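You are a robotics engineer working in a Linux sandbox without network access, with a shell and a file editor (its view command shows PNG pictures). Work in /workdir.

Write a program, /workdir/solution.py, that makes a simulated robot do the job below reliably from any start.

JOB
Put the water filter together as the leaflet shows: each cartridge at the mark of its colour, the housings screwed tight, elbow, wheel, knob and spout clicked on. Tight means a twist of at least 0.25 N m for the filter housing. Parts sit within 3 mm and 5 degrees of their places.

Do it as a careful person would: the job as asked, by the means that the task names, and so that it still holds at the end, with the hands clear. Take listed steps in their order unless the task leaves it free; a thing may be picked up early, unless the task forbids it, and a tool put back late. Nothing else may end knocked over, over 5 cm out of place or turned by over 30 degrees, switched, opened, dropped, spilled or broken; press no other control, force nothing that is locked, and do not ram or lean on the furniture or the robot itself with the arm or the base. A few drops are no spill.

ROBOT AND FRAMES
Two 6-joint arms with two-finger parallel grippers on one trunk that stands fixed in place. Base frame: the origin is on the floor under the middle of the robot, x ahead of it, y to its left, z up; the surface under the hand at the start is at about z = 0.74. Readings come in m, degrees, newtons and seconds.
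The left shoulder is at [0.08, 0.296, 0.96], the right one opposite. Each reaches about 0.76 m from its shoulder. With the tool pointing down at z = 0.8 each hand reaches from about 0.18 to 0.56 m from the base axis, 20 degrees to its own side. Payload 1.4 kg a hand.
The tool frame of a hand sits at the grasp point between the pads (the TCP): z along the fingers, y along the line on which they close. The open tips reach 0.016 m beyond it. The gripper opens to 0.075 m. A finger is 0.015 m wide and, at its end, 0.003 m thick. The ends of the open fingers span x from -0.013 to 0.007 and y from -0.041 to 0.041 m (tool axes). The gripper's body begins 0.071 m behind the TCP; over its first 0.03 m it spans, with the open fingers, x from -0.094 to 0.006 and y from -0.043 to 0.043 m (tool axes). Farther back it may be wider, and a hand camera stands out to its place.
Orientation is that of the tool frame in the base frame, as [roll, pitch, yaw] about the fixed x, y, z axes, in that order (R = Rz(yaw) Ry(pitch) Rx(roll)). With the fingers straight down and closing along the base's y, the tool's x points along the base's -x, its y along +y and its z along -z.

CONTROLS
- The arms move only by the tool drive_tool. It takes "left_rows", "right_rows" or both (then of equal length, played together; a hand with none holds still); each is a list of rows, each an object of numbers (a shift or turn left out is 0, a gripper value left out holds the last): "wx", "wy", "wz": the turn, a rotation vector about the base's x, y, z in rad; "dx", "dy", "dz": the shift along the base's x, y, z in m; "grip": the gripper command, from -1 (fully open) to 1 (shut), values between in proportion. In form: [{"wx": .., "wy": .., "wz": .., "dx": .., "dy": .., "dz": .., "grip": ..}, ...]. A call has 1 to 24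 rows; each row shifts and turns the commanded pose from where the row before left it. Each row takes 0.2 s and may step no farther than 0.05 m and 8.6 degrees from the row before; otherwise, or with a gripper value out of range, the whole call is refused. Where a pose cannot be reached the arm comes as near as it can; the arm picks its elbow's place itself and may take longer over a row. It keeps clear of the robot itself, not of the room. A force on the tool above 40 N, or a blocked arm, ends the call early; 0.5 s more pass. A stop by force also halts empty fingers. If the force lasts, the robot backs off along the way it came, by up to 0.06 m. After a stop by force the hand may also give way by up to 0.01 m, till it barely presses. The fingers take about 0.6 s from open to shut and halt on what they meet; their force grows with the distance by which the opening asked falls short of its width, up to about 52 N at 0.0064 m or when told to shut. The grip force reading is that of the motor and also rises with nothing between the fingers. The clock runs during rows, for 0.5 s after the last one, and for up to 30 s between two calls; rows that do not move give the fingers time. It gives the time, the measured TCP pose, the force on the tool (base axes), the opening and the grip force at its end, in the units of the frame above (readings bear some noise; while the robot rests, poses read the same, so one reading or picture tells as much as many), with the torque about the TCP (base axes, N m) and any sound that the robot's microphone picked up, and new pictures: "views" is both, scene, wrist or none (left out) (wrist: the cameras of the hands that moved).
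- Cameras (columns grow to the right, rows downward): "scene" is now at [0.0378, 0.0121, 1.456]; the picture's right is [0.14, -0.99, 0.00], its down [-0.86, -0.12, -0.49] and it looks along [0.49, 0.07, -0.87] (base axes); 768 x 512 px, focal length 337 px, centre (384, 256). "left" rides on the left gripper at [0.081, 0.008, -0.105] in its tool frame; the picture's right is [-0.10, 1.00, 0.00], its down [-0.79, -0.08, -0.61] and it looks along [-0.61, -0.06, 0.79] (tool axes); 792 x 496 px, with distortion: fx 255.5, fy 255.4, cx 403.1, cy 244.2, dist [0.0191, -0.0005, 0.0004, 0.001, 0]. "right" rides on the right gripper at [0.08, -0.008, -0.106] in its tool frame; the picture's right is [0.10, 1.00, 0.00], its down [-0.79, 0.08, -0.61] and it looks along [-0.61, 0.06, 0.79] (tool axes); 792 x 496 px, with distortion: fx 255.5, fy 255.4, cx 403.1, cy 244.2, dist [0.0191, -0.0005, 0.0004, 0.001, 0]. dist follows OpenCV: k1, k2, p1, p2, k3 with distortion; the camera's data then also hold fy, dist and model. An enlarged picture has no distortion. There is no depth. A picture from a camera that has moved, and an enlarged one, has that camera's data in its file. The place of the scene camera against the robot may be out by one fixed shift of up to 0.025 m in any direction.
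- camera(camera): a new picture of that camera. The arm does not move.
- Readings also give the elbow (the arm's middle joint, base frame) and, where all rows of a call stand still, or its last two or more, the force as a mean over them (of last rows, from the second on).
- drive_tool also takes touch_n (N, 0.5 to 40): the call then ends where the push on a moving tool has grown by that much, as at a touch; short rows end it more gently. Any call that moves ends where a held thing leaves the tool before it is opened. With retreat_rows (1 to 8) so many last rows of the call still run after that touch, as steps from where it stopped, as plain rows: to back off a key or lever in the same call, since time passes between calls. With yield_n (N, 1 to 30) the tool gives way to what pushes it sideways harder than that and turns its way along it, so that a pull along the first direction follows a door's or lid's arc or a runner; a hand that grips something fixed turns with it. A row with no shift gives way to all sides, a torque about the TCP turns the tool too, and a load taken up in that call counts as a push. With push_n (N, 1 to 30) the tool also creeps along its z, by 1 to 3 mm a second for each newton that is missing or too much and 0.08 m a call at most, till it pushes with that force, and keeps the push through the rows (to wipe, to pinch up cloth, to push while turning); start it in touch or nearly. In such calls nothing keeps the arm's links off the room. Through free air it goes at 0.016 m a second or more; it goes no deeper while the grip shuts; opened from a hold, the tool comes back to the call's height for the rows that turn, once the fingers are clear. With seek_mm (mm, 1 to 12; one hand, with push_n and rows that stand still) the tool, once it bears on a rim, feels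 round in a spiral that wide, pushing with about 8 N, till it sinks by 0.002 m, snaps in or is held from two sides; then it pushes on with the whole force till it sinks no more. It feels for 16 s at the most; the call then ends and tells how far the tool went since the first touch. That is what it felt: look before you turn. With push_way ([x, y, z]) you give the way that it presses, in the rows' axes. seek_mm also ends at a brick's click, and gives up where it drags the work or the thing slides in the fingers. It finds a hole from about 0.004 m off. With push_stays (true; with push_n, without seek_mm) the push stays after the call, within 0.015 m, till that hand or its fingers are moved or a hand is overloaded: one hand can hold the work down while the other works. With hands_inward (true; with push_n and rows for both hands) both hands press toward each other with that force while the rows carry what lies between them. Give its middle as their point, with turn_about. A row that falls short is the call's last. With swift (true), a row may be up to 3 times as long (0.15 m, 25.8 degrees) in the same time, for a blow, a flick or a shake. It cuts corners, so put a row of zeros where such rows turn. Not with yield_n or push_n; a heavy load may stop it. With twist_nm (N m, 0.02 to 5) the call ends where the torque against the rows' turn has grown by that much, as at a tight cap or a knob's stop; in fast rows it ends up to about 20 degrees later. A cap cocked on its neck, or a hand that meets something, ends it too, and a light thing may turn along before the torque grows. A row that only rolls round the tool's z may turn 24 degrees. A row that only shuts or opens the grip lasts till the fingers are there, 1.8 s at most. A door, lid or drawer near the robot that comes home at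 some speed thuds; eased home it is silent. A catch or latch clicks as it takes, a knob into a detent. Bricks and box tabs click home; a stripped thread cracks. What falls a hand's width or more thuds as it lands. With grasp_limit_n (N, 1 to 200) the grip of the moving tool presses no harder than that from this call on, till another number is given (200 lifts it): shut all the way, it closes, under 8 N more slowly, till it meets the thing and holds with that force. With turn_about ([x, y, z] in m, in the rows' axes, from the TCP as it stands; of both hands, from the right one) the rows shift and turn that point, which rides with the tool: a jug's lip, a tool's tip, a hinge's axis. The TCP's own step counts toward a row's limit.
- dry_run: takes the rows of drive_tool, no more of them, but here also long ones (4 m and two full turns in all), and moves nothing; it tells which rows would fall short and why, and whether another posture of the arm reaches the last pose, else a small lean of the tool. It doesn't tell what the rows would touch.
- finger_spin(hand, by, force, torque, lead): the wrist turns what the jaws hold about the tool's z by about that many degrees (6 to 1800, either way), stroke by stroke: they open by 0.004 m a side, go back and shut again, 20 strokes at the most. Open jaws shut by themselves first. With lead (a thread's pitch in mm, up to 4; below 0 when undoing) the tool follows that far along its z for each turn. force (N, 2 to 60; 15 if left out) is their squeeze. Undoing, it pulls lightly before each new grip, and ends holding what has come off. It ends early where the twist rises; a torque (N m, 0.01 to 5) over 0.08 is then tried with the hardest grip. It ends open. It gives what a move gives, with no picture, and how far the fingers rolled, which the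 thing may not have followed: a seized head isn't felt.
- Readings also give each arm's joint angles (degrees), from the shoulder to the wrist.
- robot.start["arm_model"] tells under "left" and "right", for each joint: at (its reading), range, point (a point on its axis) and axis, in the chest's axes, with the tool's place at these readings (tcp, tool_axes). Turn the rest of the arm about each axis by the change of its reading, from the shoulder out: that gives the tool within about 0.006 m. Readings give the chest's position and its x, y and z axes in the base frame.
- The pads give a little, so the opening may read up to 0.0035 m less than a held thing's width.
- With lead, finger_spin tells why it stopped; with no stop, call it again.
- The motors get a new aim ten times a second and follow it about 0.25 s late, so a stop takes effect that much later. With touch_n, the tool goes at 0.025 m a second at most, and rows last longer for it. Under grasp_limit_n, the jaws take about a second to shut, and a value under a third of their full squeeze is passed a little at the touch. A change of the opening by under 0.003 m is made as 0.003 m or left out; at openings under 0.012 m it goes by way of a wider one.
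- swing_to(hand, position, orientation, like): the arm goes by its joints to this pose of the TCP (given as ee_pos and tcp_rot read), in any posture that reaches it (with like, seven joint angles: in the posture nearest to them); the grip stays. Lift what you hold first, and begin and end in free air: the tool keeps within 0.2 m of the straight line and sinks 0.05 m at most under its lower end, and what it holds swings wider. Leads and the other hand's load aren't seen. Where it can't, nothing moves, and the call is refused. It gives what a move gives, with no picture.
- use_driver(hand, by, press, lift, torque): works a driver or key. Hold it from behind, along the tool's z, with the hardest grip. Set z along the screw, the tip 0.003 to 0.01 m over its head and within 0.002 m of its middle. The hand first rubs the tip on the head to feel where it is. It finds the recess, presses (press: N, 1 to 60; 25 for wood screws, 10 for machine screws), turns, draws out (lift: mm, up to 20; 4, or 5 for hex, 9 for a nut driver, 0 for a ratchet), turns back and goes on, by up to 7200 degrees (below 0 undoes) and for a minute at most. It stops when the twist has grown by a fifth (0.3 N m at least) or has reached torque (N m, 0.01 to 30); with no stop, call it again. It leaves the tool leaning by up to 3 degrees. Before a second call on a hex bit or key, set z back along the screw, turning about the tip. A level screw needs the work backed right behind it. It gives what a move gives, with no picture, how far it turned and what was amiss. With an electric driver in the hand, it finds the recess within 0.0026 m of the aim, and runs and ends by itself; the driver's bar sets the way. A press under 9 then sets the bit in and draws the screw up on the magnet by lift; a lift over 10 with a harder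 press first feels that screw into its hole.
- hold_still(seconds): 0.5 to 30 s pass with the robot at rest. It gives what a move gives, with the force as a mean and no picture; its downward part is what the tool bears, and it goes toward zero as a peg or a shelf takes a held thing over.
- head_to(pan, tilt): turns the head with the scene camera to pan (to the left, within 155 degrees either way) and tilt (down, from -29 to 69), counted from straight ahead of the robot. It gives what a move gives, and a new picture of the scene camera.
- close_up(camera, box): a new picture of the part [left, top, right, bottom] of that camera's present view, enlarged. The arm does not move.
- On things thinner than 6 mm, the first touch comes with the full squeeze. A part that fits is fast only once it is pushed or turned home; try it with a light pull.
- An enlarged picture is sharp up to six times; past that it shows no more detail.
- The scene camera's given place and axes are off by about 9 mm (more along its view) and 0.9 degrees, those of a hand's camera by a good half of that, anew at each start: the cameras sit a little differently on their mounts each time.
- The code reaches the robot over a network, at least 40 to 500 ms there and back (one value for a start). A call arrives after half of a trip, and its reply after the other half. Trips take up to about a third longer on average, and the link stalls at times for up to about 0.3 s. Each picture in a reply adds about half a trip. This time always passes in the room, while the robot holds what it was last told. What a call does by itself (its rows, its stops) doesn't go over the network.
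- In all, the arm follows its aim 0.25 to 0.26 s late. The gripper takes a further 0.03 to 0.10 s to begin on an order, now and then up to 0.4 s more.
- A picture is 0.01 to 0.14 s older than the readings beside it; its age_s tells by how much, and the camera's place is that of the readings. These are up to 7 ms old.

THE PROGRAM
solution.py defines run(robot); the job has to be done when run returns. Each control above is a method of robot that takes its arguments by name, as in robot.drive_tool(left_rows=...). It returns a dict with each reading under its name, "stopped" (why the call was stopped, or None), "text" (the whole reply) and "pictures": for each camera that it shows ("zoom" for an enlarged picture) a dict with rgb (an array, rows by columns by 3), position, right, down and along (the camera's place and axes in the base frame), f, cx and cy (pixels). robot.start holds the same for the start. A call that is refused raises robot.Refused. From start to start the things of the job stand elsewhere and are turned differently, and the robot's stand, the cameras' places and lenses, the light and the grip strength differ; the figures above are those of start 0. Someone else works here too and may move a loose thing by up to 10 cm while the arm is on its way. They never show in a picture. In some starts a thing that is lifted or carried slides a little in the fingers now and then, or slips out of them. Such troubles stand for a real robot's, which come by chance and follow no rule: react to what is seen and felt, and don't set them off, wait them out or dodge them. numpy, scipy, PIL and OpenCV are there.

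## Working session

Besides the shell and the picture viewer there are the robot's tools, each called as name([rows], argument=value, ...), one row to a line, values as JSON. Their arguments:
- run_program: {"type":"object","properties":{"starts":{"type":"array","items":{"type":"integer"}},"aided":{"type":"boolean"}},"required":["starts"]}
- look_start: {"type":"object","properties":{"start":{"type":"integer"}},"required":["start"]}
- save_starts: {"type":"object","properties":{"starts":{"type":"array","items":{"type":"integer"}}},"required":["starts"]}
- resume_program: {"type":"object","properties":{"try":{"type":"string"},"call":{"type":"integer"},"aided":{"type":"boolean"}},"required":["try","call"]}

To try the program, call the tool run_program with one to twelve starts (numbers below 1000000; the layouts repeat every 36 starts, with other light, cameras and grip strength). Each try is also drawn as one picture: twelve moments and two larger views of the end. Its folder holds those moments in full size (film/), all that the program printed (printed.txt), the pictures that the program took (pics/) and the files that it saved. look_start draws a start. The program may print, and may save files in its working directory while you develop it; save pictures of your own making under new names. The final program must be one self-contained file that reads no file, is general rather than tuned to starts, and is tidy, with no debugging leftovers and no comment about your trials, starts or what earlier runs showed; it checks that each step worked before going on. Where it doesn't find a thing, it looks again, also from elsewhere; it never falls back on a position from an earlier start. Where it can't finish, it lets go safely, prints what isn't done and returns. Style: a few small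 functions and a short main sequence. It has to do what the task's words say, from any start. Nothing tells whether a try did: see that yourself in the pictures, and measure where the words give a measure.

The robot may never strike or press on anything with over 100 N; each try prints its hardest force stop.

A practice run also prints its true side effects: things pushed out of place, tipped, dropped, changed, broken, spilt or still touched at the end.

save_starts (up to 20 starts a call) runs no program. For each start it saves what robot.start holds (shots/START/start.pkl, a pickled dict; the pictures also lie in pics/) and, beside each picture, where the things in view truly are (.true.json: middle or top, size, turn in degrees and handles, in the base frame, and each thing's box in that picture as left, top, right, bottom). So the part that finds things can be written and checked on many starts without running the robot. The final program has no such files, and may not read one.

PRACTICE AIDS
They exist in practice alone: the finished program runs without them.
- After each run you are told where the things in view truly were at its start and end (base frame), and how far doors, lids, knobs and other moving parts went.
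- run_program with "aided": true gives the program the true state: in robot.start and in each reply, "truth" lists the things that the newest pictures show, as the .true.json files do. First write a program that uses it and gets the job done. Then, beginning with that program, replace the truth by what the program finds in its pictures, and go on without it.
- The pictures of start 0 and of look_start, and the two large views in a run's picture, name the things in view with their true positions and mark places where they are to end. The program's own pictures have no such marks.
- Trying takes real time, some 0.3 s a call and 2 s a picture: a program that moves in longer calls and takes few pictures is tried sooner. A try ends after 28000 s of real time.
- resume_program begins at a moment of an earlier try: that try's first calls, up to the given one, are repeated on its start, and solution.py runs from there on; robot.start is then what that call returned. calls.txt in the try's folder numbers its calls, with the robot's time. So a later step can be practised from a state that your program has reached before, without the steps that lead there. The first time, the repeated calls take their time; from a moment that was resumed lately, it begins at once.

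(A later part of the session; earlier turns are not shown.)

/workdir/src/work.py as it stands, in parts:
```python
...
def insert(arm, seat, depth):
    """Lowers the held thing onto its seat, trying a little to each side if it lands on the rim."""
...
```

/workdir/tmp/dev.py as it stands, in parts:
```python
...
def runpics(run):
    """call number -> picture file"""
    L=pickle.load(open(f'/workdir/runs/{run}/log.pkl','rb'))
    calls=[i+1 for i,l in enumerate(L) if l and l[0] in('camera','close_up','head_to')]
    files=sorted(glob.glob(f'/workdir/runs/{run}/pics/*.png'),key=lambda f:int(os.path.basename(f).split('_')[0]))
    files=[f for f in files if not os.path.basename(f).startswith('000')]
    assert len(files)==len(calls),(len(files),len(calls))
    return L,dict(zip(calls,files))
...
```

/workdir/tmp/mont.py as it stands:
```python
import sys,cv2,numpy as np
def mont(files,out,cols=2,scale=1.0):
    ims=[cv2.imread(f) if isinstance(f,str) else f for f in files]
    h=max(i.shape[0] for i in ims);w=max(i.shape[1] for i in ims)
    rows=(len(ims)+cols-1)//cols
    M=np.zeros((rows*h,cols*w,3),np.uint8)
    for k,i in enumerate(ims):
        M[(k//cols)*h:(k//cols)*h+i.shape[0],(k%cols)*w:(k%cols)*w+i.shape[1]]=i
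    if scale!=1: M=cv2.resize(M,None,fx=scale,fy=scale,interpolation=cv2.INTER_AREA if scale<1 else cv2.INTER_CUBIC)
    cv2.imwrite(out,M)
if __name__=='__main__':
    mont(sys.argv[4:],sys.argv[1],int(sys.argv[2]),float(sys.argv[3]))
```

```bash
cd /workdir && cat tmp/dev.py; cat src/vision.py
```

```text
import json,pickle,glob,sys,time,os
for f in ('geom','vision','parts','arm','survey','plan','work','job'):
    if os.path.exists(f'/workdir/src/{f}.py'): exec(compile(open(f'/workdir/src/{f}.py').read(),f,'exec'))
sys.path.insert(0,'/workdir/tmp')
from mont import mont
np.set_printoptions(precision=2,suppress=True,linewidth=200)
def loadpic(f):
    p=json.load(open(f.replace('.png','.json')));p['rgb']=cv2.imread(f)[:,:,::-1].copy();return p
def loadview(f):
    p=loadpic(f);return View(p,camera_pose(p))
def draw(view,shape,X,im=None,k=1):
    t=Trace(view,shape,X,X[:3,3],gap=5)
    if im is None:
        im=view.rgb[:,:,::-1].copy()
        if k!=1: im=cv2.resize(im,None,fx=k,fy=k,interpolation=cv2.INTER_CUBIC)
    o,c=t.match(2)
    for uv,oo,cc in zip(t.uv,o,c):
        cv2.circle(im,tuple((((uv+0.5)*k-0.5)*8).round().astype(int)),8,(0,255,0) if abs(oo)<1.3 and cc>.3 else (0,0,255),-1,cv2.LINE_AA,3)
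    return im
from scipy.spatial import cKDTree
def bundle(maker,D,keys,views,Xs,iters=8,spread=doubt(8,2.5),reaches=None,guess=None,sig=2.0):
    D=dict(D);Xs=list(Xs);guess=guess or list(Xs)
    for it in range(iters):
        reach=(reaches or [12,10,8,6,4,3,2,2,2,2,2,2])[it]
        S=maker(D);Ss=[maker({**D,k:D[k]+0.01}) for k in keys]
        H=np.eye(len(keys))/sig**2;g=np.zeros(len(keys));keep=[];res=[]
        for i,v in enumerate(views):
            piv=Xs[i][:3,3]
            t=Trace(v,S,Xs[i],piv);o,c=t.match(reach)
            Jd=np.zeros((len(o),len(keys)))
            for j,s in enumerate(Ss):
                t2=Trace(v,s,Xs[i],piv)
                d,ix=cKDTree(np.c_[t2.points,t2.normal*1e-3]).query(np.c_[t.points,t.normal*1e-3])
                Jd[:,j]=np.where(d<1e-4,((t2.uv[ix]-t.uv)*t.normal).sum(1)/0.01,0)
            w=c/(1+(o/(0.5*reach))**2)**2
            P=np.linalg.inv(spread@spread.T)
            A=t.J.T@(t.J*w[:,None])+P;Bm=t.J.T@(Jd*w[:,None]);b=t.J.T@(w*o)-P@step_between(guess[i],Xs[i],piv)
            Ai=np.linalg.inv(A)
            H+=Jd.T@(Jd*w[:,None])-Bm.T@Ai@Bm;g+=Jd.T@(w*o)-Bm.T@Ai@b
            keep.append((Ai,Bm,b,piv));res.append(np.mean((abs(o)<1)&(c>.3)))
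        dd=np.linalg.solve(H,g)
        for j,k in enumerate(keys):D[k]+=dd[j]
        for i,(Ai,Bm,b,piv) in enumerate(keep): Xs[i]=nudged(Xs[i],Ai@(b-Bm@dd),piv)
    sd=np.sqrt(np.diag(np.linalg.inv(H)))
    print('share',np.array(res));print(', '.join('%s=%.2f(%.2f)'%(k,D[k],s) for k,s in zip(keys,sd)))
    return D,Xs
class Fake:
    def __init__(s,n): s.start=pickle.load(open(f'/workdir/shots/{n}/start.pkl','rb'))
def fakecell(n,run=None):
    cell=Cell(Fake(n))
    if run:
        th,ar=pickle.load(open(f'/workdir/runs/{run}/cell.pkl','rb'))[:2]
        for t,(_,X) in zip(cell.things,th): t.local=X
    for arm in cell.arms:
        arm.q=arm.aim=arm.joints(pose(tool_axes(1.4*SIDE[arm.name]),(0.12,0.58*SIDE[arm.name],1.0)))
    return cell

def truthcell(n):
    cell=fakecell(n);th={}
    for c in ('scene','left','right'):
        for t in json.load(open(f'/workdir/shots/{n}/pics/000_{c}.true.json'))['things']: th[(t['name'],tuple(t['centre']))]=t
    names={'filter base':[cell.base],'sealing ring':list(cell.rings),'sediment cartridge':cell.cartridges[:1],'carbon cartridge':cell.cartridges[1:2],'mineral cartridge':cell.cartridges[2:],
      'filter housing':list(cell.housings),'inlet elbow':[cell.elbow],'month wheel':[cell.wheel],'flow knob':[cell.knob],'swan neck spout':[cell.spout],'seal rest':[cell.rest],'spout block':[cell.block],'water filter leaflet':[cell.leaflet]}
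    for (name,c),t in th.items():
        x=names[name].pop(0);k=x.kind;yaw=t['yaw']*DEG;c=np.array(c)
        if k is SPOUT:
            d=rz(yaw-math.pi/2)[:,0];x.local=pose(rz(yaw-math.pi/2),(c-0.0415*d)*[1,1,0]+UP*TABLE)@shift(-1.3,0,4)@pose(ry(4*DEG));continue
        if k is LEAFLET: x.local=pose(rz(yaw),c*[1,1,0]+UP*TABLE)@shift(0,-96,0);continue
        if t['tilt']>45 and k is ELBOW:
            lie=k.lies[1];assert lie[2,1]<-.9;R=rz(yaw+math.pi)
        elif t['tilt']>45:
            lie=k.lies[1];R=rz(yaw-bearing(lie[:3,2]))
        else: lie=k.lies[0];R=rz(yaw)
        x.local=pose(R,c*[1,1,0]+UP*(TABLE+(0.014 if k is RING else 0)))@lie
    if cell.block.local is None and cell.spout.local is not None: cell.block.local=pose(p=cell.spout.X[:3,3]*[1,1,0]+UP*TABLE)
    if cell.leaflet.local is None: cell.leaflet.local=pose(rz(-math.pi/2),cell.base.X[:3,3]+[0.17,0,0])
    cell.outline=ConvexHull([(0.21,0.74),(0.21,-0.57),(0.93,0.74),(0.93,-0.57)]).equations
    return cell

def loadcell(run,name='cell.pkl'):
    cell=fakecell(int(run.split('start')[1])%36);th,ar,cell.outline=pickle.load(open(f'/workdir/runs/{run}/{name}','rb'))
    for t,(_,X) in zip(cell.things,th): t.local=X
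    for a,x in zip(cell.arms,ar): a.errors,a.q,a.width,a.mount=x;a.aim=a.q
    return cell
def desc(T):
    h = np.cross(T[:3, 1], UP)
    return 'h%.0f l%.0f' % (bearing(h) / DEG, math.atan2(T[:3, 2] @ unit(h), -T[2, 2]) / DEG)
import re
def runpics(run):
    """call number -> picture file"""
    L=pickle.load(open(f'/workdir/runs/{run}/log.pkl','rb'))
    calls=[i+1 for i,l in enumerate(L) if l and l[0] in('camera','close_up','head_to')]
    files=sorted(glob.glob(f'/workdir/runs/{run}/pics/*.png'),key=lambda f:int(os.path.basename(f).split('_')[0]))
    files=[f for f in files if not os.path.basename(f).startswith('000')]
    assert len(files)==len(calls),(len(files),len(calls))
    return L,dict(zip(calls,files))
def runview(cell,L,P,n):
    """view of call n with calibrated pose"""
    name,k,r=L[n-1];cam=k['camera'];p=loadpic(P[n])
    last=next(l[2] for l in L[:n][::-1] if l and l[0]=='drive_tool')
    for a in cell.arms:a.note(last)
    eye=cell.head if cam=='scene' else cell.arms[cam=='right']
    return eye,View(p,camera_pose(p)@cell.head.mount if cam=='scene' else eye.camera(),eye.screens())
def ckcell(run,i):
    st=pickle.load(open(f'/workdir/runs/{run}/ck%02d.pkl'%i,'rb'));cell=fakecell(int(run.split('start')[1])%36)
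    cell.outline=st['outline'];cell.head.mount=st['head'][0]
    for a,x in zip(cell.arms,st['arms']): a.errors,a.sightings,a.aim,a.mount=x[:4];a.q=a.aim;a.picture={**x[4],'rgb':np.zeros(x[4]['rgb'],np.uint8)}
    for t,(l,o) in zip(cell.things,st['things']): t.local,t.carrier=l,cell.base if o else None
    return cell


# ---------------------------------------------------------------- shapes

# An edge's cue is the mix of log colours that is higher on the thing's side of it; ANY takes every contrast.
ANY, LIGHT, DARK, RED, GREEN, BLUE, YELLOW = range(7)
CUES = np.array([[0, 0, 0], [0.6, 0.3, 0.1], [-0.33, -0.34, -0.33], [1, -1, 0], [-0.6, 1.2, -0.6],
                 [-1, 0, 1], [1, 0, -1]], np.float32)


class Tube:
    """A solid or hollow cylinder along the z of its frame, sized in mm."""

    def __init__(self, z0, z1, outer, inner=0.0, at=np.eye(4)):
        self.back, (self.z0, self.z1, self.outer, self.inner) = inv(at), np.array([z0, z1, outer, inner]) * MM
        heights = np.linspace(self.z0, self.z1, 2 + int((z1 - z0) / 20))
        rim = rz(circle(12 if outer > 5 else 4))[..., 0] * self.outer
        self.corners = apply(at, np.vstack([rim + z * UP for z in heights]))

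    def hides(self, points, eye):
        p = apply(self.back, points)
        d = apply(self.back, eye) - p
        dz = np.where(np.abs(d[:, 2]) < 1e-9, 1e-9, d[:, 2])
        t = np.sort([(self.z0 + 0.3 * MM - p[:, 2]) / dz, (self.z1 - 0.3 * MM - p[:, 2]) / dz], axis=0).clip(0, 1)
        a, b, c = (d[:, :2] ** 2).sum(1) + 1e-12, (p[:, :2] * d[:, :2]).sum(1), (p[:, :2] ** 2).sum(1)

        def within(r):
            root = np.sqrt(np.maximum(b * b - a * (c - r * r), 0))
            return np.maximum(np.minimum((root - b) / a, t[1]) - np.maximum((-root - b) / a, t[0]), 0)

        hollow = within(self.inner + 0.3 * MM) if self.inner else 0
        return within(self.outer - 0.3 * MM) - hollow > 1e-5

    def distance(self, points):
        p = apply(self.back, points)
        r = np.hypot(p[:, 0], p[:, 1])
        a = np.maximum(r - self.outer, (self.inner or -1) - r)
        b = np.maximum(self.z0 - p[:, 2], p[:, 2] - self.z1)
        return np.hypot(np.maximum(a, 0), np.maximum(b, 0)) + np.minimum(np.maximum(a, b), 0)


class Block:
    """The convex hull of some points given in mm."""

    def __init__(self, corners):
        self.corners = np.array(corners, float) * MM
        self.planes = np.unique(ConvexHull(self.corners).equations.round(6), axis=0)

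    def hides(self, points, eye):
        start = points @ self.planes[:, :3].T + self.planes[:, 3]
        rate = self.planes[:, :3] @ eye + self.planes[:, 3] - start
        t = -start / np.where(np.abs(rate) < 1e-12, 1e-12, rate)
        return np.where(rate < 0, t, 0).max(1) + 1e-4 < np.where(rate >= 0, t, 1).min(1).clip(max=1)

    def distance(self, points):
        return (points @ self.planes[:, :3].T + self.planes[:, 3]).max(1)


def lattice(xs, ys, zs):
    return np.stack(np.meshgrid(xs, ys, zs), -1).reshape(-1, 3)


def box(xs, ys, zs):
    return Block(lattice(xs, ys, zs))


class Shape:
    """The edges that a thing shows, and the solids that hide other edges or stand in a hand's way."""

    def __init__(self, *solids):
        self.rims, self.walls, self.lines, self.solids = [], [], [], list(solids)

    def lathe(self, profile, cue, at=np.eye(4), creases=(), skip=()):
        """A turned surface. Its profile (radius, height in mm) runs upwards on the outside."""
        p = np.array(profile, float) * MM
        normals = unit(np.diff(p, axis=0)[:, ::-1] * [1, -1])
        for i, n in enumerate(normals):
            if n[0] > 0.5 and norm(p[i + 1] - p[i]) > 2.5 * MM:
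                self.walls.append((at, p[i], p[i + 1], n, cue))
            if i and i not in skip:
                self.rims.append((at, p[i], normals[i - 1], n, cue, dict(creases).get(i)))
        return self

    def band(self, radius, height, side, cue):
        """A change of colour round a cylinder; the cue's colour lies above it (side 1) or below (-1)."""
        self.rims.append((np.eye(4), np.array([radius, height]) * MM, np.array([1, side * 1e-3]), np.array([1.0, 0]), None, cue))
        return self

    def line(self, a, b, out, cue, faces=None, rounding=0.0):
        """A straight edge; with two face normals it shows only as an outline."""
        self.lines.append((np.array(a) * MM, np.array(b) * MM, unit(out), cue, faces, rounding * MM))
        return self

    def frame(self, middle, half, inset, cue, side=None, rounding=0.0):
        """The sides of a level rectangle; with side 1 or -1 they are the top or bottom edges of a slab."""
        for out in rz(circle(4))[..., 0]:
            way = np.cross(UP, out)
            at, way = middle + out * (np.abs(out[:2]) @ half), way * (np.abs(way[:2]) @ half - inset)
            self.line(at - way, at + way, out + UP * (side or 0), cue, side and (out, UP * side), rounding)
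        return self

    def corners(self):
        return np.vstack([solid.corners for solid in self.solids])

    def edges(self, eye, pitch):
        """Points about `pitch` (rad) apart on the edges seen from the eye: place, tangent, outward, cue."""
        found = [np.zeros((0, 10))]

        def add(at, p, tangent, out, cue):
            rows = np.empty((len(p), 10))
            rows[:, :3], rows[:, 9] = apply(at, p), cue
            rows[:, 3:6], rows[:, 6:9] = tangent @ at[:3, :3].T, out @ at[:3, :3].T
            found.append(rows)

        def spread(a, b, e):
            n = int(min(60, max(2, norm(unit(a - e) - unit(b - e)) / pitch)))
            return a + (b - a) * ((np.arange(n) + 0.7) / (n + 0.4))[:, None]

        for at, (r, z), n0, n1, cue, crease in self.rims:
            e = apply(inv(at), eye)
            radial = rz(circle(int(min(90, max(10, 5.5 * r / norm(e - z * UP) / pitch)))))[..., 0]
            p, tangent = radial * r + z * UP, radial[:, [1, 0, 2]] * [-1, 1, 0]
            sight = unit(e - p)
            f0, f1 = [(sight * radial).sum(1) * n[0] + sight[:, 2] * n[1] for n in (n0, n1)]
            if cue is not None and n0[0] * n1[1] - n0[1] * n1[0] > 0:
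                k = f0 * f1 < 0
                add(at, p[k], tangent[k], radial[k] * (n0 + n1)[0] + UP * (n0 + n1)[1], cue)
            if crease is not None:
                k = np.minimum(f0, f1) > 0.1
                add(at, p[k], tangent[k], radial[k] * (n1 - n0)[0] + UP * (n1 - n0)[1], crease)
        for at, (r0, z0), (r1, z1), n, cue in self.walls:
            e = apply(inv(at), eye)
            c = (n[0] * r0 - n[1] * (e[2] - z0)) / (n[0] * math.hypot(e[0], e[1]) + 1e-9)
            for t in (bearing(e) + math.acos(c), bearing(e) - math.acos(c)) if abs(c) < 1 else ():
                radial = np.array([math.cos(t), math.sin(t), 0])
                a, b = radial * r0 + z0 * UP, radial * r1 + z1 * UP
                add(at, spread(a, b, e), unit(b - a), radial, cue)
        for a, b, out, cue, faces, rounding in self.lines:
            if faces is None or (faces[0] @ (eye - a)) * (faces[1] @ (eye - a)) < 0:
                n = unit(np.cross(b - a, eye - a)) if rounding else out
                add(np.eye(4), spread(a, b, eye) + n * np.sign(n @ out) * rounding, unit(b - a), out, cue)
        return np.vstack(found)


def hidden(bodies, points, eye):
    """Which points the bodies, a shape and its pose each, hide from the eye."""
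    mask = np.zeros(len(points), bool)
    for shape, T in bodies:
        back = inv(T)
        p, e = apply(back, points), apply(back, eye)
        for solid in shape.solids:
            mask |= solid.hides(p, e)
    return mask


def gaps(bodies, points, reach=0.11):
    """The distance of each point from the nearest body, up to the reach."""
    flat = points.reshape(-1, 3)
    gap = np.full(len(flat), reach)
    for shape, T in bodies:
        corners = apply(T, shape.corners())
        near = np.flatnonzero(((flat > corners.min(0) - reach) & (flat < corners.max(0) + reach)).all(1))
        if len(near):
            p = apply(inv(T), flat[near])
            gap[near] = np.min([gap[near]] + [solid.distance(p) for solid in shape.solids], 0)
    return gap.reshape(points.shape[:-1])


# ---------------------------------------------------------------- fitting shapes to pictures


def camera_pose(picture):
    R = np.array([picture["right"], picture["down"], picture["along"]]).T
    return pose(Rotation.from_matrix(R).as_matrix(), picture["position"])


class Lens:
    """A camera at a pose."""

    def __init__(self, picture, T):
        self.T, self.eye = T, T[:3, 3]
        self.f = np.array([picture["f"], picture.get("fy", picture["f"])])
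        self.centre = np.array([picture["cx"], picture["cy"]]) - 0.5
        self.dist = picture.get("dist", [0] * 4)[:4]
        self.size = np.array(picture["rgb"].shape[1::-1])

    def pixels(self, points):
        p = (np.asarray(points) - self.eye) @ self.T[:3, :3]
        x, y = np.moveaxis(p[..., :2] / np.maximum(p[..., 2:], 1e-4), -1, 0).clip(-3, 3)
        k1, k2, p1, p2 = self.dist
        r = x * x + y * y
        k = 1 + k1 * r + k2 * r * r
        return np.stack([x * k + 2 * p1 * x * y + p2 * (r + 2 * x * x),
                         y * k + p1 * (r + 2 * y * y) + 2 * p2 * x * y], -1) * self.f + self.centre

    def shows(self, points, border=4):
        uv = self.pixels(points)
        return ((uv > border) & (uv < self.size - 1 - border)).all(-1)


class View(Lens):
    """A picture, and the bodies that hid things when it was taken."""

    def __init__(self, picture, T, screens=()):
        super().__init__(picture, T)
        self.picture, self.rgb, self.screens = picture, picture["rgb"], list(screens)
        self.log = np.log(cv2.GaussianBlur(self.rgb.astype(np.float32), (0, 0), 0.9) + 12)

    def behind(self, bodies):
        view = copy.copy(self)
        view.screens = self.screens + bodies
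        return view


def sample(image, uv):
    uv = np.asarray(uv, np.float32)
    return cv2.remap(image, uv[..., 0], uv[..., 1], cv2.INTER_LINEAR, borderMode=cv2.BORDER_REPLICATE)


class Trace:
    """The visible edge points of a shape in a view, and how they move when the shape does."""

    def __init__(self, view, shape, X, pivot, gap=6):
        e = shape.edges(apply(inv(X), view.eye), gap / view.f[0])
        p = apply(X, e[:, :3])
        keep = view.shows(p)
        keep[keep] = ~hidden([(shape, X)] + view.screens, p[keep], view.eye)
        e, p = e[keep], p[keep]
        self.view, self.points, self.cue, self.uv = view, p, e[:, 9].astype(int), view.pixels(p)
        slope = np.stack([view.pixels(p + d) - self.uv for d in np.eye(3) * 1e-5], -1) / 1e-5
        along, out = [np.einsum("nij,nj->ni", slope, e[:, k:k + 3] @ X[:3, :3].T) for k in (3, 6)]
        normal = unit(along[:, ::-1] * [1, -1])
        self.normal = normal * np.where((normal * out).sum(1) < 0, -1, 1)[:, None]
        self.motion = np.concatenate([slope, np.cross((p - pivot)[:, None], slope)], -1)
        self.J = np.einsum("ni,nij->nj", self.normal, self.motion)

    def match(self, reach):
        """For each point the offset (px) of the best edge along its normal, and how clear that edge is."""
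        n = len(self.uv)
        if n == 0:
            return np.zeros(0), np.zeros(0)
        s = np.arange(-math.ceil(reach) - 2, math.ceil(reach) + 2.1, 0.5)
        line = self.uv[:, None] + self.normal[:, None] * s[:, None]
        aside = self.normal[:, None, ::-1] * [1, -1]
        colours = sum(sample(self.view.log, line + aside * k) for k in (-1.5, 0, 1.5)) / 3
        step, s = colours[:, :-4] - colours[:, 4:], s[2:-2]
        strength = np.where(self.cue[:, None] == ANY, norm(step) * 0.6, np.einsum("nsc,nc->ns", step, CUES[self.cue]))
        a, b, c = strength[:, :-2], strength[:, 1:-1], strength[:, 2:]
        clear = np.where((b >= a) & (b > c), np.maximum(b, 0) ** 2 / (b * b + 0.06 ** 2), 0)
        rank = clear * np.maximum(b, 0) ** 0.3 * np.exp(-(s[1:-1] / reach) ** 2)
        best = np.arange(n), rank.argmax(1)
        a, b, c = a[best], b[best], c[best]
        return s[1:-1][best[1]] + (0.25 * (a - c) / np.minimum(a - 2 * b + c, -1e-9)).clip(-0.5, 0.5), clear[best]


def edge_maps(view, kinds, low, high, scale):
    """For each (cue, direction in eighths of a turn) how clear such an edge is at each place of a shrunk crop."""
    crop = cv2.resize(view.log[low[1]:high[1], low[0]:high[0]], None, fx=scale, fy=scale, interpolation=cv2.INTER_AREA)
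    gx, gy = [cv2.Sobel(crop, cv2.CV_32F, *d, scale=0.25) for d in ((1, 0), (0, 1))]
    maps = []
    for cue, k in kinds:
        c, s = math.cos(k * math.pi / 4), math.sin(k * math.pi / 4)
        if cue == ANY:
            across, along = [norm(g) * np.float32(0.6) for g in (gx * c + gy * s, gy * c - gx * s)]
        else:
            x, y = gx @ CUES[cue], gy @ CUES[cue]
            across, along = x * c + y * s, np.abs(y * c - x * s)
        g = np.maximum(across - along * 0.8, 0) ** 2
        maps.append(g / (g + 0.06 ** 2))
    return maps


def search(trace, spread):
    """The step, within about three times the spread, that lays the trace best on edges."""
    rng = np.random.default_rng(0)
    pick = rng.permutation(len(trace.uv))[:220]
    uv, motion = trace.uv[pick], trace.motion[pick] @ spread
    sway = np.median(np.sqrt((motion ** 2).sum((1, 2))))
    scale = min(1.0, max(7 / sway, 70 / np.ptp(uv, axis=0).max().clip(1)))
    low = np.maximum(uv.min(0) - 3 * sway - 8, 0).astype(int)
    high = np.minimum(uv.max(0) + 3 * sway + 8, trace.view.size).astype(int)
    way = np.round(bearing(-trace.normal[pick]) * 4 / math.pi).astype(int) % 8
    kinds, which = np.unique(np.c_[trace.cue[pick], way], axis=0, return_inverse=True)
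    maps = edge_maps(trace.view, kinds, low, high, scale)
    uv, motion = (uv - low + 0.5) * scale, (motion * scale).reshape(-1, 6)
    tries, noise = rng.normal(size=(2500, 6)) * 1.2, 0.45
    for width in (7, 5, 3, 3, 1):
        disc = cv2.getStructuringElement(cv2.MORPH_ELLIPSE, (width, width))
        soft = np.array([cv2.GaussianBlur(cv2.dilate(m, disc), (0, 0), 0.3 * width + 0.5) for m in maps])
        at = (uv + (tries @ motion.T).reshape(len(tries), -1, 2)).astype(np.int32)
        score = soft[which.ravel(), at[..., 1].clip(0, soft.shape[1] - 1), at[..., 0].clip(0, soft.shape[2] - 1)].mean(1)
        best = tries[np.argsort(0.004 * (tries ** 2).sum(1) - score)[:40]]
        tries = np.vstack([best, best.repeat(30, 0) + rng.normal(size=(1200, 6)) * noise])
        noise *= 0.55
    return spread @ best[0]


def doubt(shifts, turns, axes=np.eye(3)):
    """A spread of poses: so many mm along, and degrees about, the given axes."""
    return np.kron(np.eye(2), axes) * np.r_[np.broadcast_to(shifts, 3) * MM, np.broadcast_to(turns, 3) * DEG]


class Fit:
    """The pose X of a shape that lays its edges on those in the views, near the guess within the spread.

    Its share is the part of the edge points that found an edge in the first view.
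    """

    def __init__(self, shape, guess, views, pivot, spread, rough=True):
        self.X, self.pivot, self.share, self.count = guess, pivot, 0.0, 0
        self.covariance = spread @ spread.T
        prior = np.diag([0.0] * 6 + [1 / (0.1 * MM) ** 2])
        prior[:6, :6] = inv(self.covariance)
        X, step = guess, np.zeros(7)
        for reach in (8, 5, 3, 2, 2):
            traces = [Trace(view, shape, X, pivot) for view in views]
            if len(traces[0].uv) < 12:
                return
            if reach == 8 and rough:
                X = nudged(X, search(traces[0], spread), pivot)
                continue
            offset, clear = np.concatenate([t.match(reach) for t in traces], axis=1)
            # The seventh unknown is by how much all edges lie further out than drawn.
            J = np.vstack([np.c_[t.J, t.view.f[0] / norm(t.points - t.view.eye)] for t in traces])
            away, step[:6] = np.r_[step_between(guess, X, pivot), 0], 0
            for tolerance in (0.6 * reach, 0.4 * reach, 0.3 * reach):
                weight = 0.3 * clear / (1 + ((offset - J @ step) / tolerance) ** 2) ** 2
                covariance = inv(J.T @ (J * weight[:, None]) + prior)
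                step = covariance @ (J.T @ (weight * offset) - prior @ away)
            X = nudged(X, step[:6], pivot)
        self.X, self.covariance, self.count = X, covariance[:6, :6], len(traces[0].uv)
        met = (np.abs(offset - J @ step) < np.hypot(1.3, 0.35 * MM * J[:, 6])) & (clear > 0.3)
        self.share = float(met[:self.count].mean())
```

```bash
cd /workdir && cat > tmp/pics.py <<'EOF'
import sys
sys.path.insert(0,'/workdir/tmp')
from dev import *
run=sys.argv[1];L,P=runpics(run)
cols=int(sys.argv[2]);sc=float(sys.argv[3])
fs=[P[int(n)] for n in sys.argv[4:] if int(n) in P]
print([n for n in sys.argv[4:] if int(n) in P])
mont(fs,'/workdir/tmp/m.png',cols,sc)
EOF
python tmp/pics.py 026_start1 3 0.6 7 24 25 26 27 28; sed -n 1,12p runs/026_start1/calls.txt | cut -c1-150; ls runs/026_start1/*whole*
```

```text
['7', '24', '25', '26', '27', '28']
1 4.3 s drive_tool
2 9.8 s drive_tool
3 10.8 s drive_tool
4 12.1 s head_to
5 12.2 s camera
6 13.3 s close_up
7 13.9 s camera
8 14.6 s close_up
9 15.0 s close_up
10 15.4 s close_up
11 15.7 s close_up
12 15.9 s close_up
runs/026_start1/f0337_whole_left.jpg
runs/026_start1/f0338_whole_right.jpg
runs/026_start1/f0373_whole_left.jpg
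runs/026_start1/f0374_whole_right.jpg
runs/026_start1/f0407_whole_left.jpg
runs/026_start1/f0408_whole_right.jpg
runs/026_start1/f0418_whole_left.jpg
runs/026_start1/f0419_whole_right.jpg
runs/026_start1/f0465_whole_left.jpg
runs/026_start1/f0466_whole_right.jpg
runs/026_start1/f0515_whole_left.jpg
runs/026_start1/f0516_whole_right.jpg
runs/026_start1/f0520_whole_left.jpg
runs/026_start1/f0521_whole_right.jpg
runs/026_start1/f0743_whole_left.jpg
runs/026_start1/f0744_whole_right.jpg
runs/026_start1/f0782_whole_left.jpg
runs/026_start1/f0783_whole_right.jpg
runs/026_start1/f0821_whole_left.jpg
runs/026_start1/f0822_whole_right.jpg
runs/026_start1/f0875_whole_left.jpg
runs/026_start1/f0876_whole_right.jpg
runs/026_start1/f0984_whole_left.jpg
runs/026_start1/f0985_whole_right.jpg
runs/026_start1/f1101_whole_left.jpg
runs/026_start1/f1102_whole_right.jpg
```

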